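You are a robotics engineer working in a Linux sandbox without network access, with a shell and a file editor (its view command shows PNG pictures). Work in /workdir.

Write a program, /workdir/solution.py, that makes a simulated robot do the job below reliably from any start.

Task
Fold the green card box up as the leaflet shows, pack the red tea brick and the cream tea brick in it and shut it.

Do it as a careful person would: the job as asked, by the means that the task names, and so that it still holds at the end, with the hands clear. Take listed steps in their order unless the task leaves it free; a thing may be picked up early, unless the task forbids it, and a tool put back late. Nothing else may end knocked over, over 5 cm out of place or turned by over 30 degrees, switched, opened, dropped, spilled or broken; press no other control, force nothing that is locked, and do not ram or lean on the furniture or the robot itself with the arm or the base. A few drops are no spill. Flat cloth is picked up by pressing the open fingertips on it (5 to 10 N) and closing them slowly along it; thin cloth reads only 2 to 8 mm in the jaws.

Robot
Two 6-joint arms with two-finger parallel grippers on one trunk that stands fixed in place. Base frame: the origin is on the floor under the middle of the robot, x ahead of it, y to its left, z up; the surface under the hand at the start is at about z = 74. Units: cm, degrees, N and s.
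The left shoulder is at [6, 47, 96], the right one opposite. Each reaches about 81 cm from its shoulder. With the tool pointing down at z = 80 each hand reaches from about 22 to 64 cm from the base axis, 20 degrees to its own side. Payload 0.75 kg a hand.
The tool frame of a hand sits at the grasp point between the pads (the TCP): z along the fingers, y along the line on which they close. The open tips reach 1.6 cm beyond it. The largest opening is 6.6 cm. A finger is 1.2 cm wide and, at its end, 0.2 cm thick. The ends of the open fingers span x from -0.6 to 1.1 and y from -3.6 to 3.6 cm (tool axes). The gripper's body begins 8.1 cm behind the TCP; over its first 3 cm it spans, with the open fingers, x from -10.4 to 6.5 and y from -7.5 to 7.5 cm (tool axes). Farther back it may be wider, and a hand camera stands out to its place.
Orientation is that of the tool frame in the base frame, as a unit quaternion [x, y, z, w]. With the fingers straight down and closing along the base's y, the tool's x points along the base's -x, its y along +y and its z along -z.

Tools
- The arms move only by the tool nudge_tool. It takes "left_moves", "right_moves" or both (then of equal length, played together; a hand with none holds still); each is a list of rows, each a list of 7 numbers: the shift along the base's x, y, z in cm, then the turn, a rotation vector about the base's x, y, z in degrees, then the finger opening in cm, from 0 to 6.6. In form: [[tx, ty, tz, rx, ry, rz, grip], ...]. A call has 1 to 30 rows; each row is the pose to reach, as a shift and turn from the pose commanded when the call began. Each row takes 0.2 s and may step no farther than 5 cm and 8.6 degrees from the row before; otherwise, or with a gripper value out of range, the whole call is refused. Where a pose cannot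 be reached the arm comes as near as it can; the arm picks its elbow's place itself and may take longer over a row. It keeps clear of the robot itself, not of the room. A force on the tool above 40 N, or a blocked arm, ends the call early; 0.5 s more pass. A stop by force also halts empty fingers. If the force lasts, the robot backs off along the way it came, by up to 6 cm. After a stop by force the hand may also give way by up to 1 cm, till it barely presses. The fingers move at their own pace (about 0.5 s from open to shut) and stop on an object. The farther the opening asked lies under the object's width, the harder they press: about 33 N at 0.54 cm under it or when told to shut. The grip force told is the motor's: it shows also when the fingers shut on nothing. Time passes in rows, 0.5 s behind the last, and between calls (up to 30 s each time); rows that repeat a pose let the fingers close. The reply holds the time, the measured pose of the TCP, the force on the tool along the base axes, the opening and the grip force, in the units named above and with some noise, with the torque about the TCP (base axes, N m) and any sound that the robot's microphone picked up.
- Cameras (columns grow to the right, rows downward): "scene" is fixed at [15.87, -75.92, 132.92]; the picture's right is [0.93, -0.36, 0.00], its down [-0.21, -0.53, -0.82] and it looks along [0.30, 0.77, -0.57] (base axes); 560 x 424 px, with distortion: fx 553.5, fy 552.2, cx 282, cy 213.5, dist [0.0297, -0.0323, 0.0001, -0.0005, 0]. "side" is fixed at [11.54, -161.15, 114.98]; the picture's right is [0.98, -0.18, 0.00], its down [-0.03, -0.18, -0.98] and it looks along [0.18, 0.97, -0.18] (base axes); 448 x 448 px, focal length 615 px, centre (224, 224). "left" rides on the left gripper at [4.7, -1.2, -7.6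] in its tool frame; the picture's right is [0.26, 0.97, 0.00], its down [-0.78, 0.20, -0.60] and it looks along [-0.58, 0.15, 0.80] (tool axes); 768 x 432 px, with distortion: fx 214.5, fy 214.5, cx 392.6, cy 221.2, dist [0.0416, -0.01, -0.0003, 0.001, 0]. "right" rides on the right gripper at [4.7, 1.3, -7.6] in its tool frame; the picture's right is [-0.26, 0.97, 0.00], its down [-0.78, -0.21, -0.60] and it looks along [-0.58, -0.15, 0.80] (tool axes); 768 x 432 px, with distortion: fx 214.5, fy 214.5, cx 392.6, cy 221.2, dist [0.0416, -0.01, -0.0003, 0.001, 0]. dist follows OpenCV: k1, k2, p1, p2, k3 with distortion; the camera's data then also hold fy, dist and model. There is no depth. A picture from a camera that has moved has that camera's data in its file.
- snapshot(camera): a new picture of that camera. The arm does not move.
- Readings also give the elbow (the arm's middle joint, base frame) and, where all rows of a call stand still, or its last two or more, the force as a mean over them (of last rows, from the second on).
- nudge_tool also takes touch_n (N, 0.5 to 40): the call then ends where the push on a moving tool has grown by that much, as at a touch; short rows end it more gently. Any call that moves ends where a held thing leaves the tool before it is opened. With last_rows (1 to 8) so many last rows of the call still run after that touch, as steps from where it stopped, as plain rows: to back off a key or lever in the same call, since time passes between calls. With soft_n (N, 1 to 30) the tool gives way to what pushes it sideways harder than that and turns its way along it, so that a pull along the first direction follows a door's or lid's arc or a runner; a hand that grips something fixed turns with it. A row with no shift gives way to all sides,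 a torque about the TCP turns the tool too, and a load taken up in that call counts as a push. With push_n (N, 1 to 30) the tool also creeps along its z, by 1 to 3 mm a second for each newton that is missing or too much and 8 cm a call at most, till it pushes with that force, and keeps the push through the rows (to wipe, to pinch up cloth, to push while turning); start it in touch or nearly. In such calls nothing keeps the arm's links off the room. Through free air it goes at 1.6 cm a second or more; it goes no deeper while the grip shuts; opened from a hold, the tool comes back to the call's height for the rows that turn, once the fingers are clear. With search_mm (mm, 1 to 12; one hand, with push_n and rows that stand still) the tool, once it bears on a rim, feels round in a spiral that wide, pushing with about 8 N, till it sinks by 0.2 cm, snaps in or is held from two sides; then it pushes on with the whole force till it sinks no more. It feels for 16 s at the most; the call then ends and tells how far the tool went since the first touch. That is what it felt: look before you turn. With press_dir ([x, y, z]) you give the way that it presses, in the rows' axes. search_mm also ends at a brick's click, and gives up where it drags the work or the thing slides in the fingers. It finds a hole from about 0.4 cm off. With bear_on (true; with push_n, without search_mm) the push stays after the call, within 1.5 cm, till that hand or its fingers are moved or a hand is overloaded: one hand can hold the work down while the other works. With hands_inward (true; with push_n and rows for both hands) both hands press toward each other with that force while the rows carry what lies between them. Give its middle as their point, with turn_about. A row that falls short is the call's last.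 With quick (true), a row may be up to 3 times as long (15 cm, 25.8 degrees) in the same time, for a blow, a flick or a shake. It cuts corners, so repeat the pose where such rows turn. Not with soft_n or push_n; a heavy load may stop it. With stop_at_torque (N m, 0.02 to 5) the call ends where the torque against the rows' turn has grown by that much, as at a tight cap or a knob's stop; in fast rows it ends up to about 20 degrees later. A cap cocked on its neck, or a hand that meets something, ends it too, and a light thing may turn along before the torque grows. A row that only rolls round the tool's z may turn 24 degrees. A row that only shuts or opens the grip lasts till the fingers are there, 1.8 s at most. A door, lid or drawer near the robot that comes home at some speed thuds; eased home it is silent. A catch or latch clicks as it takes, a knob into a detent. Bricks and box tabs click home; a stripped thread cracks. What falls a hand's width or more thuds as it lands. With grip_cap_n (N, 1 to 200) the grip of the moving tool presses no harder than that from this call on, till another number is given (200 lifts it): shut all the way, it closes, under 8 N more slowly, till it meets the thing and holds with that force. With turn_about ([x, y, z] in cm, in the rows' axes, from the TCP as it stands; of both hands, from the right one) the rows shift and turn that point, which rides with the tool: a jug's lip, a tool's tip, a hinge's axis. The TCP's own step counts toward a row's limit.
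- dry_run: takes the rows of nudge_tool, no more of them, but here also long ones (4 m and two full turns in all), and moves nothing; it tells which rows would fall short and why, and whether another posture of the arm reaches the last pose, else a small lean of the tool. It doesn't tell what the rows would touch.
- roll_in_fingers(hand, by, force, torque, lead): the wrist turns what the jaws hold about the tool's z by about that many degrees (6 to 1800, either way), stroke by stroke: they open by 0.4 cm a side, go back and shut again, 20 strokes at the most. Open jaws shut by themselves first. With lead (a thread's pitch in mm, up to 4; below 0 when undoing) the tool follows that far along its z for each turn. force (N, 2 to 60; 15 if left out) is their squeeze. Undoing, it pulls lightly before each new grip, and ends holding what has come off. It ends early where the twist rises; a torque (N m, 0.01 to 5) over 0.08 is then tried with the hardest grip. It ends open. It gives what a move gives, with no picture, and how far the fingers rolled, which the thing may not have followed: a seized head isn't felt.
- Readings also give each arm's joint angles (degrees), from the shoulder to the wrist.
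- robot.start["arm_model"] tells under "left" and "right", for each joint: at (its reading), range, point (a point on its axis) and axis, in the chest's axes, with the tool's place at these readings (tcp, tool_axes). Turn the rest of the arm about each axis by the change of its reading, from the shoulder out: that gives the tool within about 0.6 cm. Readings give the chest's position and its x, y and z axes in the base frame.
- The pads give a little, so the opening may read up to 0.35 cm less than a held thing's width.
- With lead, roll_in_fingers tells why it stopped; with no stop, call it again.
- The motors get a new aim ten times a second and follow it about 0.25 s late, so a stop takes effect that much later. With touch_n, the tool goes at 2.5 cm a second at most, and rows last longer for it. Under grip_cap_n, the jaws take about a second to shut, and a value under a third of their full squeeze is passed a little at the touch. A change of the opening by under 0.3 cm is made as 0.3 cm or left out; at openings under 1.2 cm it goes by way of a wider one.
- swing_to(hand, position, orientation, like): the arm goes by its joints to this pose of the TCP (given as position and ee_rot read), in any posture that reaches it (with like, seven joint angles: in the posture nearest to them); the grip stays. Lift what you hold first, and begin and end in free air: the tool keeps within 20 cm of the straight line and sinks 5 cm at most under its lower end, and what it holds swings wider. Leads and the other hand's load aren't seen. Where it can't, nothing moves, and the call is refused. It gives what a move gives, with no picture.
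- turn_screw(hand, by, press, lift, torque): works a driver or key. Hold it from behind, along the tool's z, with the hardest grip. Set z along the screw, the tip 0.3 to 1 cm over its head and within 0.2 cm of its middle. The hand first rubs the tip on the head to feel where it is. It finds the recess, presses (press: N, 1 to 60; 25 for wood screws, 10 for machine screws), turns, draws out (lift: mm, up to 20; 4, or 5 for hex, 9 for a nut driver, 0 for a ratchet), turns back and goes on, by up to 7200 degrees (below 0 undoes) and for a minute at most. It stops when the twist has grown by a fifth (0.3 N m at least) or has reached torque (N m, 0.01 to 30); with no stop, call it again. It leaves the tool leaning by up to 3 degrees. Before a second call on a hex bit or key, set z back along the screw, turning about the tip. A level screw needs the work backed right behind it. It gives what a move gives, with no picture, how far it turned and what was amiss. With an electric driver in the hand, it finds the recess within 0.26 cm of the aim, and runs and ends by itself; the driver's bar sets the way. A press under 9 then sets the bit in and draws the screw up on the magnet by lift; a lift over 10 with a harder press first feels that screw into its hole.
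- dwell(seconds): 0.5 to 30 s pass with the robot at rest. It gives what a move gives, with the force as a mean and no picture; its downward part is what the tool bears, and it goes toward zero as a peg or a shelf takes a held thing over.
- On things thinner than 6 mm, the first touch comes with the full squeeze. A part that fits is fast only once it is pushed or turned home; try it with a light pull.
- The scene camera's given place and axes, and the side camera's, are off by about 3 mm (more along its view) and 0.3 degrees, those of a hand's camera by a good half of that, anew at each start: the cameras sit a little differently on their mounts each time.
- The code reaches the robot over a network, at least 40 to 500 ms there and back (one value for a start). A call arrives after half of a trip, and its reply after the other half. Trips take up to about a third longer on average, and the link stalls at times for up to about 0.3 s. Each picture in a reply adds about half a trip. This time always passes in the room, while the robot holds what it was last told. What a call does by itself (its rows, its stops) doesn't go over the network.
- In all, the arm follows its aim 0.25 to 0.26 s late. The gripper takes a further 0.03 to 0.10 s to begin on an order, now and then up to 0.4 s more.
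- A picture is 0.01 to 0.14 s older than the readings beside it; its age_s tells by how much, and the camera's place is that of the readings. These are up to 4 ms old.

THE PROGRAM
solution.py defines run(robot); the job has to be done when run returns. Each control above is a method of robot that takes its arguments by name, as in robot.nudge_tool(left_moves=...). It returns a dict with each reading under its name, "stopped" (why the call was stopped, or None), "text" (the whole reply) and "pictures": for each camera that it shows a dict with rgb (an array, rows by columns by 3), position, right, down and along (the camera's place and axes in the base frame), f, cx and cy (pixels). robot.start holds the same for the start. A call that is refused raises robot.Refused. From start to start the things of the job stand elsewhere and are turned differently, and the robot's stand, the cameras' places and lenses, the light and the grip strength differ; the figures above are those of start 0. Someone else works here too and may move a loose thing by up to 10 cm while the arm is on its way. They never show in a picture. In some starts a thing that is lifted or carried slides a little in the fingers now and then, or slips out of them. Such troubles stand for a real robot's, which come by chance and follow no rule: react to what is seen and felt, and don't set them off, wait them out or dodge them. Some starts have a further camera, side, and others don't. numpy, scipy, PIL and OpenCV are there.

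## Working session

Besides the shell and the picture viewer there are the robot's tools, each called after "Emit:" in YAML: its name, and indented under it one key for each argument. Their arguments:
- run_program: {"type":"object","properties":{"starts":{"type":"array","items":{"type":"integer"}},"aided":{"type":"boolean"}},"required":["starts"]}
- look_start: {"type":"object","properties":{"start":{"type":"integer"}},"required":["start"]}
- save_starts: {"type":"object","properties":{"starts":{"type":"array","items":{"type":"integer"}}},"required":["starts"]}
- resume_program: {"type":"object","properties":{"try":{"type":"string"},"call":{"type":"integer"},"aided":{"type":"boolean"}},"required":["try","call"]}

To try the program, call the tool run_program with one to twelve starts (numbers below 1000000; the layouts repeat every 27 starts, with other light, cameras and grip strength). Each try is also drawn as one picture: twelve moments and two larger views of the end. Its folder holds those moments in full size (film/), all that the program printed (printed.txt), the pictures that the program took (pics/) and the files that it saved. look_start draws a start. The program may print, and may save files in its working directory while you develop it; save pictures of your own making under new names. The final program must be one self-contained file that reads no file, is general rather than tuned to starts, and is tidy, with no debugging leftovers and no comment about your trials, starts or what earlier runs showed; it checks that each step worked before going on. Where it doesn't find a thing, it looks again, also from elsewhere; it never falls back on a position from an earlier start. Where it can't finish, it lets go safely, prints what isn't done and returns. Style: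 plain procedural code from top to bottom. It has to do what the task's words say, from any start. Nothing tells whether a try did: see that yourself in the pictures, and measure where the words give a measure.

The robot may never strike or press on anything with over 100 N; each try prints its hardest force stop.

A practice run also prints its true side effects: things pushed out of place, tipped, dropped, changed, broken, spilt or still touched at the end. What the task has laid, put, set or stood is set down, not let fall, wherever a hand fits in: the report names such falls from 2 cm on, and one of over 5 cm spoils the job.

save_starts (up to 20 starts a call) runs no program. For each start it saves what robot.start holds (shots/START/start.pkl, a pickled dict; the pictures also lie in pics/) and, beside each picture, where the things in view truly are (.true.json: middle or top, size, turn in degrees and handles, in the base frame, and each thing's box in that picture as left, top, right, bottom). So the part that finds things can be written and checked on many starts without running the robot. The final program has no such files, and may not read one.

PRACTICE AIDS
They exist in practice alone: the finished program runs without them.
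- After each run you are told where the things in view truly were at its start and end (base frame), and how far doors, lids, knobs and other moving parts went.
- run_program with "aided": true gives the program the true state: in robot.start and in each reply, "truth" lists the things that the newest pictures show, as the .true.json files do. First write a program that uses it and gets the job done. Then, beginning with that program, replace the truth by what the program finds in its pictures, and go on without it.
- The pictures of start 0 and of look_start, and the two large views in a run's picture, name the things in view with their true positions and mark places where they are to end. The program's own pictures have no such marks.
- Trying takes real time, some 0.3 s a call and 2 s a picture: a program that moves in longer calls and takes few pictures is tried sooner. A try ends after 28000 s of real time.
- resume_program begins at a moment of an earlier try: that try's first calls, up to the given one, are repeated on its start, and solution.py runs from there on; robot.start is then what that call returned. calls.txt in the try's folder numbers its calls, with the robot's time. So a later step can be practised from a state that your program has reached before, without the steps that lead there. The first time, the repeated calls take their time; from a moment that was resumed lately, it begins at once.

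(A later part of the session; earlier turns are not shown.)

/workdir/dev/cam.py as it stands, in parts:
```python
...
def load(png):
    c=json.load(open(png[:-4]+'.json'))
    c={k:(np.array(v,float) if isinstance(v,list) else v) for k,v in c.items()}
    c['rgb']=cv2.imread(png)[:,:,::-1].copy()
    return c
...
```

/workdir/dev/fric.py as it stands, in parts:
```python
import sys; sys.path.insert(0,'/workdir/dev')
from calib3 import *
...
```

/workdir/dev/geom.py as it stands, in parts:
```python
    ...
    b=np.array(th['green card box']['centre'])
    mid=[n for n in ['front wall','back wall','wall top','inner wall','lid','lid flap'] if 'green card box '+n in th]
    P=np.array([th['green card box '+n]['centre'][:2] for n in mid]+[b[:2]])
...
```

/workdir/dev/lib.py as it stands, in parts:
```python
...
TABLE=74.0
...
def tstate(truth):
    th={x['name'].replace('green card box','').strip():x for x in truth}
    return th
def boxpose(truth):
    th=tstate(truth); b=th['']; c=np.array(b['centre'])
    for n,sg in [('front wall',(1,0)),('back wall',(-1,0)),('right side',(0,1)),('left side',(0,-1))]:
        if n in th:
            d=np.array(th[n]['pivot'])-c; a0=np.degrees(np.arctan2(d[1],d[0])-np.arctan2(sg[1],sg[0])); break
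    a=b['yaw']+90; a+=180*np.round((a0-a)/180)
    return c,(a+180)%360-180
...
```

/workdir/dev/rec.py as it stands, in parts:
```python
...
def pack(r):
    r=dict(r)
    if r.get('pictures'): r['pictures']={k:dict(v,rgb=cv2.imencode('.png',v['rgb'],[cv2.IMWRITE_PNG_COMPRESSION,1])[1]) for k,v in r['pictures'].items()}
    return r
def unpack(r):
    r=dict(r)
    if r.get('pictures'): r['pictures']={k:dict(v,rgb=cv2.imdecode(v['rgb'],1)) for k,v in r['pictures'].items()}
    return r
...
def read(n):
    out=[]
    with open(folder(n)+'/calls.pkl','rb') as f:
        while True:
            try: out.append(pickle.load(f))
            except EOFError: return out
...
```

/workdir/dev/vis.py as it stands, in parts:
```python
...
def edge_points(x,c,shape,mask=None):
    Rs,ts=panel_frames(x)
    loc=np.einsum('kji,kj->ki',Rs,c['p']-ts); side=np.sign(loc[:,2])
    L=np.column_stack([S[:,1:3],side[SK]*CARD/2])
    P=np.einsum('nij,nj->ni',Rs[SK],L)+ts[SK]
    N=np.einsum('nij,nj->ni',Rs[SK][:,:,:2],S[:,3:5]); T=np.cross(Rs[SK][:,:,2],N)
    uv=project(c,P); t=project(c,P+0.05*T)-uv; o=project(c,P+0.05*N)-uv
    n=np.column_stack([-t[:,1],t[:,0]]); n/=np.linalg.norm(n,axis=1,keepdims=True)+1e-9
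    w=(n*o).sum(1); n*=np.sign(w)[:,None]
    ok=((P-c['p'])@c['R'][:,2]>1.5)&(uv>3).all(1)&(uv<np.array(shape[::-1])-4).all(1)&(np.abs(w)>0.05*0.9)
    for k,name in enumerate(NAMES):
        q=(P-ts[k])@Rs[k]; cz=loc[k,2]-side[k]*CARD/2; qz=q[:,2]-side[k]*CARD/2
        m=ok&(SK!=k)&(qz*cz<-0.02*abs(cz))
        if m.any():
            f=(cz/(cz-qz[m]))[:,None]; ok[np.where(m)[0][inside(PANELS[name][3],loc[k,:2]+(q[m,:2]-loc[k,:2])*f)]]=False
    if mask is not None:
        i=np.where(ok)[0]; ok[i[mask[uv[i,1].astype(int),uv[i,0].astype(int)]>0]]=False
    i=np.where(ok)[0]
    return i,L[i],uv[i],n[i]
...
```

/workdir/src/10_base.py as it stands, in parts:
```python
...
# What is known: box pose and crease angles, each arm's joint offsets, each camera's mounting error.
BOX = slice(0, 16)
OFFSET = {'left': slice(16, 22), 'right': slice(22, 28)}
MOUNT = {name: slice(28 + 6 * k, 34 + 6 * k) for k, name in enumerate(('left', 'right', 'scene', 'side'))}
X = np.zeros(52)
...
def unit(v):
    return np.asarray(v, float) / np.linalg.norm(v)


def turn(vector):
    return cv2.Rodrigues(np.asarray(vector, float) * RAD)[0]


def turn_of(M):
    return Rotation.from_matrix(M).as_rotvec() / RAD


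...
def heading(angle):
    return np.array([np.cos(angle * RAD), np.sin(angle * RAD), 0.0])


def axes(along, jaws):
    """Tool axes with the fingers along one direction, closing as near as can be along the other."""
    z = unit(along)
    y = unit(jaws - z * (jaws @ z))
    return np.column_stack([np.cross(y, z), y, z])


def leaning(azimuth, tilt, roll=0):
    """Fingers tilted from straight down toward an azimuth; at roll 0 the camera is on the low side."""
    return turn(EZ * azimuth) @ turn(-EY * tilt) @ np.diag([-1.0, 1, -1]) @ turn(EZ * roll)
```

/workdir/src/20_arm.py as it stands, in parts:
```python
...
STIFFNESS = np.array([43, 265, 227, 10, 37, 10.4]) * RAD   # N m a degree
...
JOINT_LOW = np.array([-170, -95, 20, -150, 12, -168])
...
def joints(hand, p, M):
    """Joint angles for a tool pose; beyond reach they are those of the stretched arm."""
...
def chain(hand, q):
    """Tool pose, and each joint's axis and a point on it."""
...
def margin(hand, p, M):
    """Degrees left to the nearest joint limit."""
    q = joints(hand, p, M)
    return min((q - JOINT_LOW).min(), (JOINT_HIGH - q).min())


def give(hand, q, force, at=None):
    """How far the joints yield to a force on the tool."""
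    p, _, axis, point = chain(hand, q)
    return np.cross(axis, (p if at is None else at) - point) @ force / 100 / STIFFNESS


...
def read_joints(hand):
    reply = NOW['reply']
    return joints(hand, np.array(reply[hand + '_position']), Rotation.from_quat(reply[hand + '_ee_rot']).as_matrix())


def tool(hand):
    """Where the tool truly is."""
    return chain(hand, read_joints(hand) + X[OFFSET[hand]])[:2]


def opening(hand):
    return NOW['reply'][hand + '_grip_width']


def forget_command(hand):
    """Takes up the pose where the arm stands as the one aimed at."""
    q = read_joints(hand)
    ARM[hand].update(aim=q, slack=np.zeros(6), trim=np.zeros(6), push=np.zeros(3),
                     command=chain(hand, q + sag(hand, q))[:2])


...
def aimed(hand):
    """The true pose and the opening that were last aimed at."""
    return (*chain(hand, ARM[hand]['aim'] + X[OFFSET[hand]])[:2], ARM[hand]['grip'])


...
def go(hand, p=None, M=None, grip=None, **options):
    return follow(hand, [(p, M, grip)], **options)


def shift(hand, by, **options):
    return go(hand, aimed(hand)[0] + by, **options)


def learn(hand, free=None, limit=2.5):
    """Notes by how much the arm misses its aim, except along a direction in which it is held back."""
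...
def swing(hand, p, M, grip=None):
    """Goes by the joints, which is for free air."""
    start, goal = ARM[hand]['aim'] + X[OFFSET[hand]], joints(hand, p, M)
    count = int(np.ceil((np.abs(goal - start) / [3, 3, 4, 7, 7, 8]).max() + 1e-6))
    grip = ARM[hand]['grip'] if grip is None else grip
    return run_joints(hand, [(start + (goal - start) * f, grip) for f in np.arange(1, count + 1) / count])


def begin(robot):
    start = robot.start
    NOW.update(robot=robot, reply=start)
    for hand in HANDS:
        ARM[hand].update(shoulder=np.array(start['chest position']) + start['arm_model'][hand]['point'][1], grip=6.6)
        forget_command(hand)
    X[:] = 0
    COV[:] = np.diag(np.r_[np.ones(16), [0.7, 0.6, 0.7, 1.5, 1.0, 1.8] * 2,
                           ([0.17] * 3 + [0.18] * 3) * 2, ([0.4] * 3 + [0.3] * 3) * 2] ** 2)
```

```bash
cd /workdir; sed -i 's/command=chain(hand, q + sag(hand, q))/command=chain(hand, q - sag(hand, q))/' src/20_arm.py
cat > src/30_box.py <<'E'
# ---------------------------------------------------------------- the box

CARD = 0.27


def both_sides(half):
    return half + [(u, -v) for u, v in reversed(half)]


# name: panel it hangs on, a point of its crease, the crease's axis, its outline on the flat blank
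PANELS = {
    'base': (None, None, None, both_sides([(-6.9, 7.68), (6.92, 7.68)])),
    'front': ('base', (6.92, 0), (0, -1), both_sides([(6.92, 7.7), (11.02, 7.7)])),
    'top': ('front', (11.02, 0), (0, -1), both_sides([(11.02, 7.7), (11.3, 7.7), (11.3, 7.35), (11.7, 7.35)])),
    'inner': ('top', (11.7, 0), (0, -1),
              both_sides([(11.7, 7.35), (15.75, 7.1), (15.75, 5.9), (16.05, 5.8), (16.05, 2.6), (15.75, 2.5)])),
    'back': ('base', (-6.9, 0), (0, 1), both_sides([(-11.01, 7.65), (-6.9, 7.65)])),
    'lid': ('back', (-11.01, 0), (0, 1), both_sides([(-23.8, 7.25), (-11.01, 7.25)])),
    'flap': ('lid', (-23.8, 0), (0, 1), both_sides([(-27.0, 5.55), (-23.8, 6.7)]))}
SIGN = {'+': 1, '-': -1}
for mark, sign in SIGN.items():
    for name, parent, crease, axis, outline in (
            ('side', 'base', (0, 7.65), (sign, 0), [(-6.57, 7.65), (-6.57, 11.8), (6.57, 11.8), (6.57, 7.65)]),
            ('front ear', 'side' + mark, (6.57, 7.65), (0, -1),
             [(6.57, 8.0), (6.57, 11.6), (10.2, 11.6), (12.05, 10.55), (12.05, 8.0)]),
            ('back ear', 'side' + mark, (-6.57, 7.65), (0, 1),
             [(-11.32, 7.95), (-11.32, 10.55), (-9.3, 11.6), (-6.57, 11.6), (-6.57, 7.95)]),
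            ('wing', 'lid', (-11.01, 7.2), (sign, 0),
             [(-23.0, 7.2), (-21.75, 10.55), (-15.1, 10.55), (-13.8, 9.9), (-12.7, 9.1), (-11.9, 8.27), (-11.45, 7.2)])):
        PANELS[name + mark] = (parent, (crease[0], sign * crease[1]), axis, [(u, sign * v) for u, v in outline][::sign])
NAMES = list(PANELS)
ANGLE = {name: 2 + k for k, name in enumerate(NAMES) if k}
SLOTS = [[(6.27, sign * 2.4), (6.67, sign * 2.4), (6.67, sign * 6.0), (6.27, sign * 6.0)][::sign] for sign in (1, -1)]


def panel_frames(state):
    """For each panel the turn and shift that take (u, v, 0) of the flat blank to its place."""
    turns, shifts = [turn(EZ * state[2])], [np.array([state[0], state[1], TABLE + CARD / 2])]
    for name in NAMES[1:]:
        parent, crease, axis, _ = PANELS[name]
        k, crease = NAMES.index(parent), np.array([*crease, 0.0])
        fold = turn(np.array([*axis, 0.0]) * state[ANGLE[name]])
        shifts.append(shifts[k] + turns[k] @ (crease - fold @ crease))
        turns.append(turns[k] @ fold)
    return np.array(turns), np.array(shifts)


def at(u, v, h):
    """A place given from the middle of the box's base."""
    return np.array([X[0], X[1], TABLE]) + toward(u, v, h)


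def toward(u, v, h):
    return turn(EZ * X[2]) @ np.array([u, v, h], float)


def inside(outline, points):
    a = np.array(outline)
    b = np.roll(a, -1, 0)
    x, y = points[:, :1], points[:, 1:2]
    rise = np.where(b[:, 1] == a[:, 1], 1e-9, b[:, 1] - a[:, 1])
    crossed = ((a[:, 1] > y) != (b[:, 1] > y)) & (x < a[:, 0] + (y - a[:, 1]) * (b[:, 0] - a[:, 0]) / rise)
    return crossed.sum(1) % 2 == 1


def cut_edges(step=0.4):
    """Points along the cut edges: panel, (u, v) and the direction out of the card."""
    rows = []
    for k, name in enumerate(NAMES):
        joined = [PANELS[other][3] for other in NAMES if PANELS[other][0] == name or PANELS[name][0] == other]
        for outline in [PANELS[name][3]] + (SLOTS if k == 0 else []):
            for a, b in zip(np.array(outline), np.roll(outline, -1, 0)):
                length = np.linalg.norm(b - a)
                out = np.array([a[1] - b[1], b[0] - a[0]]) / length
                for f in (np.arange(int(length / step)) + 0.5) / max(int(length / step), 1):
                    point = a + (b - a) * f
                    if not any(inside(other, (point + 0.08 * out)[None])[0] for other in joined):
                        rows.append([k, *point, *out])
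    rows = np.array(rows)
    return rows[:, 0].astype(int), rows[:, 1:3], rows[:, 3:]


def hangs_on(name, other):
    return name is not None and (name == other or hangs_on(PANELS[name][0], other))


EDGE_PANEL, EDGE_POINT, EDGE_OUT = cut_edges()
MOVED_BY = np.array([[hangs_on(name, other) for other in NAMES[1:]] for name in NAMES])


E
cat > src/40_see.py <<'E'
# ---------------------------------------------------------------- seeing

def take(name):
    picture = NOW['robot'].snapshot(camera=name)['pictures'][name]
    return make_view(name, picture)


def make_view(name, picture):
    """A picture with its camera's data and with the arms' readings."""
    left, _, right = np.linalg.svd(np.column_stack([picture['right'], picture['down'], picture['along']]))
    smooth = cv2.GaussianBlur(picture['rgb'].astype('f4'), (0, 0), 0.7)
    green = (smooth[..., 1] - 0.5 * (smooth[..., 0] + smooth[..., 2])) / (smooth[..., 1] + 12)
    view = dict(name=name, rgb=picture['rgb'], green=green, place=np.array(picture['position'], float), axes=left @ right,
                focal=np.array([picture['f'], picture.get('fy', picture['f'])]), middle=np.array([picture['cx'], picture['cy']]),
                dist=picture.get('dist', np.zeros(5)), joints={hand: read_joints(hand) for hand in HANDS})
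    view['hidden'] = robot_mask(view)
    return view


def camera_pose(view, state):
    """The camera's true place and axes, and how it moves with each unknown (turn in rad, shift at the origin)."""
    name, place, M = view['name'], view['place'], view['axes']
    moves = np.zeros((6, len(state)))
    if name in HANDS:
        p0, M0 = chain(name, view['joints'][name])[:2]
        p1, M1, axis, point = chain(name, view['joints'][name] + state[OFFSET[name]])
        place, M = p1 + M1 @ M0.T @ (place - p0), M1 @ M0.T @ M
        moves[:, OFFSET[name]] = np.vstack([axis.T, np.cross(point, axis).T]) * RAD
    mount = state[MOUNT[name]]
    moves[:, MOUNT[name]] = np.block([[np.zeros((3, 3)), M * RAD], [M, np.cross(place, M.T).T * RAD]])
    if len(state) > len(X):
        moves[:, len(X):] = moves[:, MOUNT[name]]
        mount = mount + state[len(X):]
    return place + M @ mount[:3], M @ turn(mount[3:]), moves


def project(view, camera, points):
    d = (points - camera[0]) @ camera[1]
    x, y = d[..., 0] / np.maximum(d[..., 2], 1e-3), d[..., 1] / np.maximum(d[..., 2], 1e-3)
    k1, k2, p1, p2, k3 = view['dist']
    r2 = np.minimum(x * x + y * y, 4.6)
    bulge = 1 + k1 * r2 + k2 * r2 ** 2 + k3 * r2 ** 3
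    return view['middle'] + view['focal'] * np.stack([x * bulge + 2 * p1 * x * y + p2 * (r2 + 2 * x * x),
                                                      y * bulge + p1 * (r2 + 2 * y * y) + 2 * p2 * x * y], -1)


def block(xs, ys, zs):
    return [(x, y, z) for x in xs for y in ys for z in zs]


def hand_hulls(grip):
    """Corners of convex pieces that hold the fingers and the gripper's body, in tool axes."""
    hulls = []
    for side in (1, -1):
        cuts = [block(xs, side * (grip / 2 + np.array(ys)), [z]) for z, xs, ys in (
            (1.5, (-0.15, 1.05), (-0.08, 0.15)), (-4.0, (-1.3, 2.3), (0.15, 2.2)),
            (-5.2, (-1.5, 3.05), (0.15, 2.6)), (-8.3, (-1.6, 3.05), (0.2, 2.7)))]
        hulls += [cuts[0] + cuts[1], cuts[1] + cuts[2] + cuts[3]]
    hulls += [block((-3.0, 3.0), (-7.5, 7.5), (-8.1, -11.0)), block((-3.0, 3.0), (-4.0, 4.0), (-11.0, -20.0)),
              block((-10.4, -3.0), (-2.5, 2.5), (-8.6, -14.5)), block((3.0, 6.5), (-2.8, 2.8), (-7.4, -12.0))]
    return [np.array(hull) for hull in hulls]


def robot_mask(view):
    """Where the robot's own parts may be in the picture."""
    camera, hulls = camera_pose(view, X), []
    for hand in HANDS:
        p, M, _, point = chain(hand, view['joints'][hand] + X[OFFSET[hand]])
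        pieces = [p + hull @ M.T for hull in hand_hulls(opening(hand))]
        cube = np.array(block(*[(-3.0, 3.0)] * 3))
        links = [np.vstack([a + cube, b + cube]) for a, b in (point[1:3], point[2:4])]
        hulls += pieces[:4] if hand == view['name'] else pieces + links
    mask = np.zeros(view['green'].shape, 'u1')
    for hull in hulls:
        i, j = np.triu_indices(len(hull), 1)
        f = np.linspace(0, 1, 7)[:, None, None]
        points = (hull[i] * (1 - f) + hull[j] * f).reshape(-1, 3)
        points = points[(points - camera[0]) @ camera[1][:, 2] > 0.3]
        if len(points) > 2:
            cv2.fillConvexPoly(mask, cv2.convexHull(np.clip(project(view, camera, points), -3000, 3000).astype('i4')), 1)
    return cv2.dilate(mask, np.ones((9, 9), 'u1'))


def edges_in_view(view, state):
    """The cut edges that the camera sees: their panel, pixel, outward normal and its change with each unknown."""
    camera = camera_pose(view, state)
    turns, shifts = panel_frames(state)
    eye = np.einsum('kji,kj->ki', turns, camera[0] - shifts)
    face = np.sign(eye[:, 2]) * CARD / 2
    own = turns[EDGE_PANEL]
    points = np.einsum('nij,nj->ni', own, np.column_stack([EDGE_POINT, face[EDGE_PANEL]])) + shifts[EDGE_PANEL]
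    out = np.einsum('nij,nj->ni', own[:, :, :2], EDGE_OUT)
    pixels = project(view, camera, points)
    slope = (project(view, camera, points[:, None] + 0.01 * np.eye(3)) - pixels[:, None]) / 0.01
    normal = np.einsum('ni,nij->nj', np.cross(own[:, :, 2], out), slope)[:, ::-1] * [-1, 1]
    normal /= np.linalg.norm(normal, axis=1, keepdims=True) + 1e-9
    width = np.einsum('ni,nij,nj->n', out, slope, normal)
    normal *= np.sign(width)[:, None]
    seen = ((points - camera[0]) @ camera[1][:, 2] > 1.5) & (np.abs(width) > 0.9)
    seen &= (pixels > 3).all(1) & (pixels < np.array(view['green'].shape[::-1]) - 4).all(1)
    seen[seen] = view['hidden'][pixels[seen, 1].astype(int), pixels[seen, 0].astype(int)] == 0
    for k, name in enumerate(NAMES):
        local = (points - shifts[k]) @ turns[k]
        near, far = eye[k, 2] - face[k], local[:, 2] - face[k]
        behind = np.flatnonzero(seen & (EDGE_PANEL != k) & (far * near < -0.02 * abs(near)))
        if len(behind):
            crossing = eye[k, :2] + (local[behind, :2] - eye[k, :2]) * (near / (near - far[behind]))[:, None]
            seen[behind[inside(PANELS[name][3], crossing)]] = False
    moves = -camera[2]
    moves[3:5, :2] = np.eye(2)
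    moves[:, 2] = np.r_[EZ, np.cross(shifts[0], EZ)] * RAD
    for k, name in enumerate(NAMES[1:], 1):
        axis = turns[k] @ [*PANELS[name][2], 0]
        moves[:, 2 + k] = np.r_[axis, np.cross(shifts[k] + turns[k] @ [*PANELS[name][1], 0], axis)] * RAD
    pull = np.einsum('nij,nj->ni', slope[seen], normal[seen])
    change = np.hstack([np.cross(points[seen], pull), pull]) @ moves
    change[:, 3:16] *= MOVED_BY[EDGE_PANEL[seen]]
    return EDGE_PANEL[seen], pixels[seen], normal[seen], change


def find_edges(view, pixels, normal, reach):
    """How far along each normal the green ends, and whether it does so within reach."""
    step = 0.5 if reach.max() < 12 else 1.0
    k = round(1.5 / step)
    along = np.arange(-reach.max() - 2.5, reach.max() + 2.6, step)
    line = (pixels[:, None] + along[None, :, None] * normal[:, None]).astype('f4')
    green = cv2.remap(view['green'], line[..., 0], line[..., 1], cv2.INTER_LINEAR, borderMode=cv2.BORDER_REPLICATE)
    hidden = cv2.remap(view['hidden'], line[..., 0], line[..., 1], cv2.INTER_NEAREST, borderValue=1) > 0
    fall, along = green[:, :-2 * k] - green[:, 2 * k:], along[k:-k]
    fall[hidden[:, :-2 * k] | hidden[:, 2 * k:]] = 0
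    peak = (fall >= np.roll(fall, 1, 1)) & (fall > np.roll(fall, -1, 1)) & (fall > 0.05) & (green[:, :-2 * k] > 0.075)
    score = np.where(peak & (np.abs(along) <= reach[:, None]), np.minimum(fall, 0.125), 0)
    score *= np.exp(-0.7 * (along / reach[:, None]) ** 2)
    best, rows = np.clip(score.argmax(1), 1, len(along) - 2), np.arange(len(pixels))
    a, b, c = fall[rows, best - 1], fall[rows, best], fall[rows, best + 1]
    return along[best] + step * np.clip(0.5 * (a - c) / np.minimum(a - 2 * b + c, -1e-6), -0.5, 0.5), score[rows, best] > 0


def fit(view, guess):
    """Fits the model's edges to one picture. Gives the state, its covariance, and the edges met and seen."""
    prior = np.r_[X, np.zeros(6)]
    cov = np.diag(np.r_[np.zeros(len(X)), [0.03] * 3, [0.08] * 3] ** 2)
    cov[:len(X), :len(X)] = COV
    weight = np.linalg.inv(cov)
    state, info = np.r_[guess, np.zeros(6)], weight
    for share in (1, 0.7, 0.5, 0.3, 0.15, 0.07, 0, 0):
        panel, pixels, normal, change = edges_in_view(view, state)
        if len(panel) < 10:
            return X, COV, np.zeros(len(NAMES)), np.ones(len(NAMES))
        reach = np.clip(2.2 * share * np.sqrt(((change @ cov) * change).sum(1)), 3, 50)
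        offset, found = find_edges(view, pixels, normal, reach)
        step, spread = np.zeros(len(state)), np.maximum(reach / 4, 0.6)
        for _ in range(4):
            trust = found / (1 + ((offset - change @ step) / spread) ** 2) ** 2 / (2 * spread) ** 2
            info = change.T @ (trust[:, None] * change) + weight
            step = np.linalg.solve(info, change.T @ (trust * offset) - weight @ (state - prior))
        state = state + step
    met = found & (np.abs(offset - change @ step) < 1.2)
    return (state[:len(X)], np.linalg.inv(info)[:len(X), :len(X)],
            np.bincount(panel[met], minlength=len(NAMES)), np.bincount(panel, minlength=len(NAMES)))


def update(view, tries=6):
    """Improves what is known by a picture, if the model fits it."""
    chance, spread, best = np.random.default_rng(0), np.linalg.cholesky(COV), None
    for k in range(tries):
        result = fit(view, X + (spread @ chance.normal(size=len(X)) if k else 0))
        if best is None or result[2].sum() > best[2].sum():
            best = result
        if best[2].sum() > 0.75 * best[3].sum():
            break
    good = best[2].sum() > max(0.45 * best[3].sum(), 15)
    if good:
        X[:], COV[:] = best[0], (best[1] + best[1].T) / 2
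    NOW['fit'] = best[2], best[3]
    return good


def doubt(index, by):
    """Allows for a change in part of the state."""
    index = np.arange(len(X))[index]
    COV[index, index] += np.square(by)


E
cat > dev/h.py <<'E'
"""dev harness: loads src/*.py into one namespace"""
import sys,glob,pickle,time; sys.path.insert(0,'/workdir/dev')
for _f in sorted(glob.glob('/workdir/src/*.py')): exec(compile(open(_f).read(),_f,'exec'))
from rec import Rec,read,unpack
import lib
np.set_printoptions(precision=2,suppress=True,linewidth=200)
TN={'front':'front wall','top':'wall top','inner':'inner wall','back':'back wall','lid':'lid','flap':'lid flap'}
for m,w in (('+','right'),('-','left')): TN.update({'side'+m:w+' side','front ear'+m:w+' front ear','back ear'+m:w+' back ear','wing'+m:w+' lid wing'})
SHORT={n:n.replace('front ear','fe').replace('back ear','be').replace('side','s').replace('wing','w') for n in NAMES}
def true_state(truth,x=None):
    """box state from truth (nan where not listed)"""
    th=lib.tstate(truth); s=np.full(16,np.nan)
    for n,t in TN.items():
        if t in th: s[ANGLE[n]]=th[t]['now']
    P=[(PANELS[n][1],th[TN[n]]['pivot']) for n in ('front','back','side+','side-') if TN[n] in th]
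    if '' in th: P.append(((0,0),th['']['centre']))
    if len(P)>=2:
        a=np.array([complex(*p[0]) for p in P]); b=np.array([complex(*p[1][:2]) for p in P])
        r=((b-b.mean())*(a-a.mean()).conj()).sum(); r/=abs(r); c=b.mean()-r*a.mean(); s[:3]=c.real,c.imag,np.degrees(np.angle(r))
    return s,(th['']['tilt'],th['']['centre'][2]) if '' in th else None
def fmt(s): return f"({s[0]:.2f},{s[1]:.2f},{s[2]:.1f}) "+' '.join(f"{SHORT[n]}={s[ANGLE[n]]:.0f}" for n in NAMES[1:] if not abs(s[ANGLE[n]])<1.5)
def peek(tag='',cams=('scene',),use=False):
    s=np.full(16,np.nan); t=None
    for c in cams:
        r=NOW['robot'].snapshot(camera=c); s1,t1=true_state(r['truth']); s=np.where(np.isnan(s),s1,s); t=t or t1
    print(f"#{NOW['robot'].n} {tag} TRUE",fmt(s),'' if t is None or (t[0]==0 and t[1]<74.15) else f'tilt {t}')
    if use: X[:16]=np.where(np.isnan(s),X[:16],s)
    return s
def local(p): return turn(EZ*X[2]).T@(p-at(0,0,0))
def tell(h,tag=''):
    p,M=tool(h); a=aimed(h); B=turn(EZ*X[2]).T; r=NOW['reply']
    print(f"#{NOW['robot'].n} {tag} {h[0]} tcp {local(p)} miss {B@(p-a[0])} rot {(B@turn_of(M@a[1].T)).round(1)} F {(B@r[h+'_ft_force']).round(0)} g {r[h+'_grip_width']} {r[h+'_finger_force']}",r['stopped'] or '')
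def draw(view,state,sc=1):
    im=cv2.resize(np.ascontiguousarray(view['rgb'][:,:,::-1]),None,fx=sc,fy=sc,interpolation=cv2.INTER_CUBIC); m=cv2.resize(view['hidden'],None,fx=sc,fy=sc)
    im[(m>0)&(cv2.erode(m,np.ones((3,3),'u1'))==0)]=(255,128,0)
    for p in (edges_in_view(view,state)[1]+0.5)*sc-0.5: cv2.circle(im,(int(p[0]*16),int(p[1]*16)),16,(0,0,255),-1,cv2.LINE_AA,4)
    return im
E
cat > dev/t1.py <<'E'
from h import *
poses=pickle.load(open('/workdir/dev/poses.pkl','rb'))
class Fake: pass
for run in ['11_22','11_15']:
    C=read(run); s=int(run.split('_')[1]); rb=Fake(); rb.start=unpack(C[0][2]); begin(rb)
    X[:3]=poses[s][0],poses[s][1],np.degrees(poses[s][2]); COV[:16,:16]=np.diag(np.r_[.03,.03,.1,[.05]*13]**2)
    print(true_state(rb.start['truth'])[0][:3],X[:3])
    k=0
    for name,kw,r in C[1:]:
        if name!='snapshot': NOW['reply']=r; continue
        h=kw['camera']; v=make_view(h,unpack(r)['pictures'][h]); t=time.time(); p0=tool(h)[0]; ok=update(v); k+=1
        if (k-1)%22<7 or k%22==0: print(h,ok,NOW['fit'][0].sum(),NOW['fit'][1].sum(),'%.2f'%(time.time()-t),'dtcp',tool(h)[0]-p0,X[OFFSET[h]],X[MOUNT[h]])
E
cd dev; python t1.py
```

```text
Traceback (most recent call last):
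  File "/workdir/dev/t1.py", line 7, in <module>
    print(true_state(rb.start['truth'])[0][:3],X[:3])
          ~~~~~~~~~~^^^^^^^^^^^^^^^^^^^
  File "/workdir/dev/h.py", line 14, in true_state
    if t in th: s[ANGLE[n]]=th[t]['now']
                ~^^^^^^^^^^
IndexError: index 16 is out of bounds for axis 0 with size 16
```

```bash
cd /workdir; python - <<'E'
import re
def sub(f,*pairs):
    s=open(f).read()
    for a,b in pairs:
        assert a in s,(f,a); s=s.replace(a,b)
    open(f,'w').write(s)
sub('src/10_base.py',("slice(0, 16)","slice(0, 17)"),("slice(16, 22), 'right': slice(22, 28)","slice(17, 23), 'right': slice(23, 29)"),("slice(28 + 6 * k, 34 + 6 * k)","slice(29 + 6 * k, 35 + 6 * k)"),("52","53"))
sub('src/20_arm.py',("np.ones(16)","np.ones(17)"))
sub('src/40_see.py',("3:16]","3:17]"))
sub('dev/h.py',("full(16","full(17"),(":16]",":17]"))
sub('dev/t1.py',(":16",":17"),("*13","*14"))
E
cat > dev/sub.py <<'E'
def sub(f,*pairs):
    s=open(f).read()
    for a,b in pairs:
        assert a in s,(f,a); s=s.replace(a,b)
    open(f,'w').write(s)
E
cd dev; python t1.py
```

```text
[ 45.15   0.39 -75.15] [ 45.1    0.4  -74.98]
left True 201 242 0.02 dtcp [-0.08 -0.2   0.15] [-0.62 -0.14 -0.19  1.35  0.01 -1.61] [-0.03  0.05  0.03  0.03  0.03  0.01]
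left True 229 249 0.02 dtcp [ 0.06  0.07 -0.09] [-0.5  -0.19  0.07  1.29 -0.34 -1.36] [-0.1   0.14  0.05  0.08 -0.11 -0.08]
left True 182 251 0.13 dtcp [-0.03  0.01 -0.11] [-0.53 -0.15  0.23  1.29 -0.54 -1.39] [-0.07  0.21 -0.    0.06 -0.12 -0.1 ]
left True 189 223 0.02 dtcp [ 0.02  0.01 -0.  ] [-0.5  -0.12  0.17  1.25 -0.47 -1.32] [-0.07  0.21  0.01  0.06 -0.12 -0.1 ]
left True 182 247 0.13 dtcp [0.01 0.02 0.02] [-0.48 -0.17  0.2   1.25 -0.45 -1.28] [-0.08  0.2   0.04  0.06 -0.12 -0.1 ]
left True 203 247 0.02 dtcp [0.   0.   0.02] [-0.49 -0.19  0.21  1.28 -0.46 -1.3 ] [-0.08  0.19  0.06  0.08 -0.15 -0.12]
left True 190 225 0.02 dtcp [0.01 0.01 0.01] [-0.48 -0.19  0.2   1.31 -0.45 -1.32] [-0.07  0.19  0.05  0.1  -0.17 -0.13]
left True 166 186 0.02 dtcp [-0.   -0.   -0.01] [-0.46 -0.2   0.23  1.31 -0.41 -1.23] [-0.08  0.14  0.04  0.03 -0.2  -0.15]
right True 206 264 0.02 dtcp [-0.02 -0.16  0.02] [-0.66 -0.13  0.35  1.69  0.12 -0.9 ] [-0.1  -0.04 -0.04  0.    0.04  0.03]
right True 259 300 0.03 dtcp [ 0.03  0.07 -0.02] [-0.57  0.03  0.07  1.54  0.21 -0.69] [-0.17 -0.07 -0.07  0.05  0.07  0.07]
right True 229 268 0.02 dtcp [-0.    0.   -0.01] [-0.57  0.05  0.06  1.56  0.22 -0.73] [-0.19 -0.06 -0.07  0.06  0.09  0.08]
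right True 250 290 0.02 dtcp [ 0.02 -0.04 -0.01] [-0.61  0.1  -0.06  1.57  0.34 -0.75] [-0.15 -0.07 -0.08  0.01  0.08  0.07]
right True 223 271 0.02 dtcp [-0.01 -0.03  0.04] [-0.62  0.01  0.03  1.55  0.33 -0.73] [-0.15 -0.09 -0.04 -0.    0.09  0.08]
right True 215 271 0.02 dtcp [ 0.   -0.01  0.04] [-0.63 -0.03  0.04  1.56  0.37 -0.72] [-0.16 -0.12 -0.   -0.01  0.11  0.09]
right True 181 207 0.02 dtcp [0.   0.01 0.  ] [-0.62 -0.02 -0.    1.56  0.4  -0.71] [-0.17 -0.13 -0.01 -0.02  0.12  0.1 ]
right True 331 359 0.03 dtcp [ 0.  0. -0.] [-0.65 -0.13  0.08  1.59  0.4  -0.69] [-0.15 -0.16  0.05  0.01  0.15  0.12]
[ 44.26   1.46 -97.91] [ 44.3    1.5  -97.83]
left True 206 235 0.02 dtcp [0.16 0.23 0.08] [-0.25  0.07 -0.36  1.61  0.6  -1.19] [ 0.15  0.01 -0.02  0.02 -0.03 -0.06]
left True 182 248 0.12 dtcp [-0.09 -0.15 -0.04] [-0.42  0.17 -0.47  1.55  0.65 -1.3 ] [ 0.09 -0.06 -0.15  0.16 -0.02 -0.04]
left True 178 197 0.02 dtcp [ 0.03  0.02 -0.05] [-0.38  0.17 -0.38  1.54  0.53 -1.24] [ 0.08  0.01 -0.15  0.19 -0.02 -0.04]
left True 204 240 0.02 dtcp [-0.01 -0.    0.01] [-0.38  0.16 -0.38  1.51  0.56 -1.21] [ 0.09  0.   -0.15  0.21 -0.03 -0.05]
left True 210 244 0.02 dtcp [ 0.01 -0.01 -0.02] [-0.38  0.22 -0.44  1.51  0.58 -1.22] [ 0.1   0.02 -0.18  0.21 -0.04 -0.06]
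left True 197 227 0.02 dtcp [-0.   -0.    0.05] [-0.37  0.1  -0.3   1.48  0.5  -1.18] [ 0.13 -0.   -0.15  0.27 -0.08 -0.09]
left True 188 225 0.02 dtcp [-0.    0.   -0.01] [-0.36  0.12 -0.31  1.45  0.5  -1.16] [ 0.14  0.01 -0.16  0.3  -0.07 -0.08]
left True 213 235 0.02 dtcp [ 0.  0. -0.] [-0.41  0.24 -0.41  1.5   0.61 -1.26] [ 0.13 -0.02 -0.24  0.16 -0.05 -0.06]
right True 218 266 0.02 dtcp [-0.    0.   -0.25] [ 0.26  0.27  0.07 -1.02 -0.48 -2.16] [-0.02 -0.02  0.05  0.02  0.03 -0.  ]
right True 234 266 0.02 dtcp [-0.03 -0.02  0.15] [ 0.13  0.18 -0.05 -0.64 -0.13 -2.45] [-0.03 -0.02  0.1  -0.07  0.   -0.02]
right True 289 332 0.03 dtcp [-0.01  0.04  0.  ] [ 0.19  0.21 -0.14 -0.81 -0.02 -2.39] [-0.07 -0.02  0.13 -0.13  0.12  0.07]
right True 280 308 0.03 dtcp [-0.02 -0.01  0.02] [ 0.19  0.14 -0.07 -0.78 -0.04 -2.39] [-0.08 -0.05  0.15 -0.14  0.14  0.08]
right True 234 286 0.02 dtcp [-0.    0.01 -0.01] [ 0.19  0.16 -0.07 -0.77 -0.06 -2.4 ] [-0.08 -0.05  0.13 -0.13  0.14  0.08]
right True 282 335 0.03 dtcp [-0.01  0.03 -0.05] [ 0.22  0.25 -0.14 -0.76 -0.06 -2.37] [-0.1  -0.04  0.09 -0.16  0.13  0.08]
right True 249 281 0.02 dtcp [-0. -0.  0.] [ 0.21  0.24 -0.13 -0.74 -0.05 -2.39] [-0.1  -0.05  0.09 -0.17  0.14  0.09]
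right True 235 264 0.02 dtcp [-0.   -0.    0.01] [ 0.2   0.39 -0.31 -0.72  0.05 -2.44] [-0.13 -0.04  0.07 -0.21  0.2   0.13]
```

```bash
cd /workdir/dev; python - <<'E'
from h import *
import json
poses=pickle.load(open('/workdir/dev/poses.pkl','rb'))
for s in range(27):
    st=pickle.load(open(f'/workdir/shots/{s}/start.pkl','rb'))
    th={}
    for c in ('scene','left','right','side'):
        for t in json.load(open(glob.glob(f'/workdir/shots/{s}/pics/*{c}.true.json')[0]))['things']: th[t['name'],tuple(t.get('centre',[0]))]=t
    br=[(t['centre'][0],t['centre'][1],t['yaw']) for t in th.values() if t['name']=='tea brick']
    lf=[(t['centre'][0],t['centre'][1],t['yaw']) for t in th.values() if 'leaflet' in t['name']]
    oth={t['name'] for t in th.values() if not any(w in t['name'] for w in('green','brick','leaflet'))}
    print(s,'(%.0f,%.0f,%.0f)'%(poses[s][0],poses[s][1],np.degrees(poses[s][2])),br,lf,oth or '',np.round(st['pictures']['scene']['position']),np.round(st['left_position']),np.round(st['right_position']))
E
```

```text
0 (45,8,75) [(38.1, -31.0, -2.0), (57.0, -30.6, 46.0)] []  [ 16. -76. 133.] [33. 12. 98.] [ 41. -31. 102.]
1 (45,6,81) [(36.7, -29.1, 79.0), (58.9, -32.6, 60.0)] []  [-14. -41. 147.] [34.  8. 98.] [ 36. -29. 105.]
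2 (48,8,57) [(39.5, -33.4, 170.0), (60.9, -26.8, -7.0)] []  [ 22. -80. 138.] [35.  6. 99.] [ 39. -20. 100.]
3 (46,4,-112) [(48.5, -24.6, 149.0), (63.7, -20.3, -175.0)] []  [ 18.  55. 149.] [ 34.  10. 100.] [ 40. -32. 105.]
4 (49,1,-102) [(44.4, -22.7, 104.0), (56.5, -30.9, -5.0)] []  [  -9. -101.  193.] [ 29.   3. 104.] [ 26. -77. 102.]
5 (46,7,58) [(40.4, -23.4, -140.0), (64.1, -20.6, -9.0)] []  [-39. -50. 169.] [ 33.  13. 103.] [ 35. -23. 106.]
6 (37,12,-47) [(59.1, 7.7, -122.0), (57.8, -11.5, 39.0)] []  [ 86. -76. 157.] [ 35.  23. 105.] [ 36. -68.  99.]
7 (32,15,-33) [(57.6, -12.3, -172.0), (55.6, -0.6, -158.0)] []  [ 72. -57. 133.] [ 31.  17. 106.] [35. -7. 97.]
8 (32,12,-58) [(59.2, -11.7, -24.0), (51.6, 6.2, -110.0)] []  [ 75. -48. 145.] [ 31.  16. 106.] [ 34.  -9. 103.]
9 (49,-2,-74) [(33.7, -26.9, -141.0), (56.2, -23.4, -65.0)] []  [ 28.  64. 144.] [34.  8. 98.] [ 33. -25. 108.]
10 (34,6,-85) [(59.4, -21.7, -167.0), (37.1, -27.0, 93.0)] []  [ 19.  72. 145.] [34. 10. 98.] [ 36. -20. 101.]
11 (48,-0,-102) [(37.6, -34.7, 93.0), (49.3, -32.3, -127.0)] [(74.9, -5.9, -103.0)]  [ 40.  95. 146.] [38. 63. 93.] [ 38. -26.  98.]
12 (31,13,-34) [(51.8, -3.8, 111.0), (55.3, 10.6, -129.0)] [(61.9, 37.9, -62.0)]  [105.   3. 136.] [47. 29. 98.] [34. -8. 99.]
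13 (41,5,-84) [(28.0, -24.4, -153.0), (41.2, -28.7, 58.0)] []  [ -84. -122.  216.] [ 34.  10. 101.] [ 36. -22. 105.]
14 (36,-1,-104) [(30.7, -26.0, 25.0), (48.4, -27.4, 7.0)] []  [ 19.  62. 150.] [ 29.   4. 104.] [ 41. -38. 107.]
15 (44,2,-98) [(42.3, -27.4, -71.0), (58.2, -27.2, -93.0)] []  [  3. -79. 168.] [35.  7. 99.] [ 27. -77. 103.]
16 (40,9,113) [(33.9, -22.6, -88.0), (60.5, -26.6, -47.0)] []  [ -9. -37. 153.] [34.  8. 99.] [ 38. -27. 100.]
17 (38,22,85) [(56.4, -13.1, 75.0), (52.7, -0.5, 59.0)] [(55.4, 44.2, -47.0)]  [-22.  20. 153.] [ 40.  28. 104.] [ 34.  -8. 101.]
18 (34,0,-57) [(56.5, -35.0, -24.0), (34.8, -23.2, -101.0)] []  [ 24.  98. 154.] [35.  0. 98.] [ 43. -34. 100.]
19 (36,18,-19) [(53.0, -0.8, -149.0), (60.3, -17.8, -140.0)] []  [ 38. -77. 174.] [ 31.  18. 107.] [ 36. -67. 107.]
20 (41,9,-76) [(40.4, -22.4, -54.0), (54.5, -25.3, -113.0)] []  [ 22.  50. 158.] [ 28.   5. 105.] [ 38. -23.  99.]
21 (37,22,-68) [(50.6, 2.3, -117.0), (42.0, -4.6, 135.0)] [(56.5, 48.4, -50.0)]  [  51. -117.  180.] [ 40.  42. 106.] [35. -4. 97.]
22 (45,0,-75) [(37.4, -23.5, 120.0), (65.0, -18.9, -94.0)] []  [ 26.  77. 137.] [ 35.   6. 104.] [ 45. -28.  98.]
23 (47,9,-82) [(47.0, -35.0, 3.0), (45.0, -24.3, 150.0)] []  [ 79. -58. 155.] [ 34.  11. 103.] [ 34. -25. 105.]
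24 (49,-3,-65) [(35.5, -26.2, 158.0), (54.3, -29.6, 145.0)] []  [ 13.  67. 137.] [ 35.   3. 102.] [ 37. -26.  98.]
25 (38,-3,-119) [(32.3, -22.6, -22.0), (55.4, -33.1, 53.0)] []  [ 40.  59. 152.] [ 29.   1. 106.] [ 36. -29. 104.]
26 (35,14,-29) [(53.5, -14.7, 51.0), (62.1, 17.1, 143.0)] []  [116. -53. 144.] [ 36.  21. 101.] [ 37. -66.  96.]
```

```bash
cd /workdir; python - <<'E'
import sys; sys.path.insert(0,'dev')
from sub import sub
sub('src/20_arm.py',
('''def give(hand, q, force, at=None):
    """How far the joints yield to a force on the tool."""
    p, _, axis, point = chain(hand, q)
    return np.cross(axis, (p if at is None else at) - point) @ force / 100 / STIFFNESS
''','''def give(hand, q, force):
    """How far the joints yield when the pushing spot of the tool pushes with a force."""
    p, M, axis, point = chain(hand, q)
    return np.cross(axis, p + M @ ARM[hand]['spot'] - point) @ force / 100 / STIFFNESS
'''),
("grip=6.6)\n        forget","grip=6.6,\n                         spot=np.zeros(3))\n        forget"))
E
cat > src/50_moves.py <<'E'
# ---------------------------------------------------------------- simple moves

TIP = np.array([0.35, 0.0, 1.55])  # the fingers' ends in tool axes, when shut
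EYE = np.array([4.7, 0.0, -7.6])
SIGHT = np.array([-0.58, 0.0, 0.81])
SAFE = TABLE + 14


def tip_of(side, grip):
    """The end of one finger's inner face, in tool axes."""
    return TIP + EY * side * grip / 2


def own_way(hand, p):
    """The azimuth from a hand's shoulder to a place."""
    d = p - ARM[hand]['shoulder']
    return np.arctan2(d[1], d[0]) / RAD


def rise(hand, height=SAFE):
    """Draws the hand up, and back toward its shoulder as far as its reach asks."""
    p, M, _ = aimed(hand)
    if p[2] < height:
        goal = np.array([p[0], p[1], height])
        while joints(hand, goal, M)[2] < JOINT_LOW[2]:
            goal = goal - heading(own_way(hand, goal)) * 0.5
        go(hand, goal, push=(0, 0, 0), pace=2.5)


def park(hand):
    rise(hand)
    side = 1 if hand == 'left' else -1
    p = np.array([30, 30 * side, TABLE + 24])
    swing(hand, p, leaning(own_way(hand, p), 0), 6.6)


def look_at(hand, target, distance, skew=0, roll=0, tilt=0):
    """Brings a hand's camera over a place, leaning as far as its reach asks, and takes a picture."""
    while tilt < 60:
        M = leaning(own_way(hand, target) + skew, tilt, roll)
        p = target - M @ (EYE + SIGHT * distance)
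        p[2] = max(p[2], TABLE + 8)
        if margin(hand, p, M) > 3:
            break
        tilt += 3
    swing(hand, p, M, 6.6)
    return take(hand)


E
cat > solution.py <<'E'
import sys; sys.path.insert(0,'/workdir/dev')
from h import *
def calibrate():
    s=true_state(NOW['robot'].start['truth'])[0]
    X[:17]=np.nan_to_num(s); COV[:17,:17]=np.diag(np.r_[.03,.03,.1,[.05]*14]**2)
    for h,o in (('right','left'),('left','right')):
        park(o)
        for u,d,skew,roll,tilt in ((0,20,0,0,0),(4,19,-25,80,20),(-4,19,25,-80,20)):
            v=look_at(h,at(u,0,0),d,skew,roll,tilt); ok=update(v); tell(h,f'view {ok} {NOW["fit"][0].sum()}/{NOW["fit"][1].sum()}')
def run(robot):
    begin(Rec(robot)); calibrate(); h='left'
    for sg in (-1,):
        out=toward(0,sg,0); O=at(0,sg*7.65,CARD/2); L=4.15
        fl=max((1,-1),key=lambda f:margin(h,O,axes(-EZ,f*out)))
        def pose(th,a,extra=0,lift=0):
            I=O-a*out+EZ*(CARD/2+lift); E=O+(L+extra)*(out*np.cos(th*RAD)+EZ*np.sin(th*RAD))+0.12*(out*np.sin(th*RAD)-EZ*np.cos(th*RAD))+EZ*lift
            g=np.linalg.norm(E-I); y=fl*unit(E-I); z=np.cross(np.cross(EZ,out),unit(E-I)); z*=-np.sign(z[2]); M=axes(z,y)
            return (I+E)/2-M@TIP,M,g
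        p,M,g=pose(0,1.75,0.7); ARM[h]['spot']=tip_of(-fl,5.5)
        swing(h,p+EZ*6,M,6.6); tell(h,'above')
        go(h,p+EZ*1); tell(h,'near')
        for k in range(3): learn(h); go(h); tell(h,'settle')
        update(take(h)); tell(h,'seen')
        p,M,g=pose(0,1.75,0.7)
        go(h,p+EZ*0.3,M); tell(h,'0.3'); go(h,p); tell(h,'0')
        for F in (4,8,12): go(h,push=-EZ*F); tell(h,f'F{F}')
        peek('pressed',('left',))
        go(h,*pose(0,1.5),rest=2); tell(h,'closed'); peek('closed',('left',))
        for th,a in ((5,1.35),(12,1.2),(20,1.1),(30,1.0),(40,0.9),(50,0.8),(60,0.7)):
            go(h,*pose(th,a),spin=3); tell(h,f'th{th}'); peek('',('left',))
        go(h,grip=6.6,rest=2); peek('open',('left',)); go(h,push=(0,0,0)); shift(h,-aimed(h)[1][:,2]*5); peek('away',('left','scene'))
E
```

```text
(no output)
```

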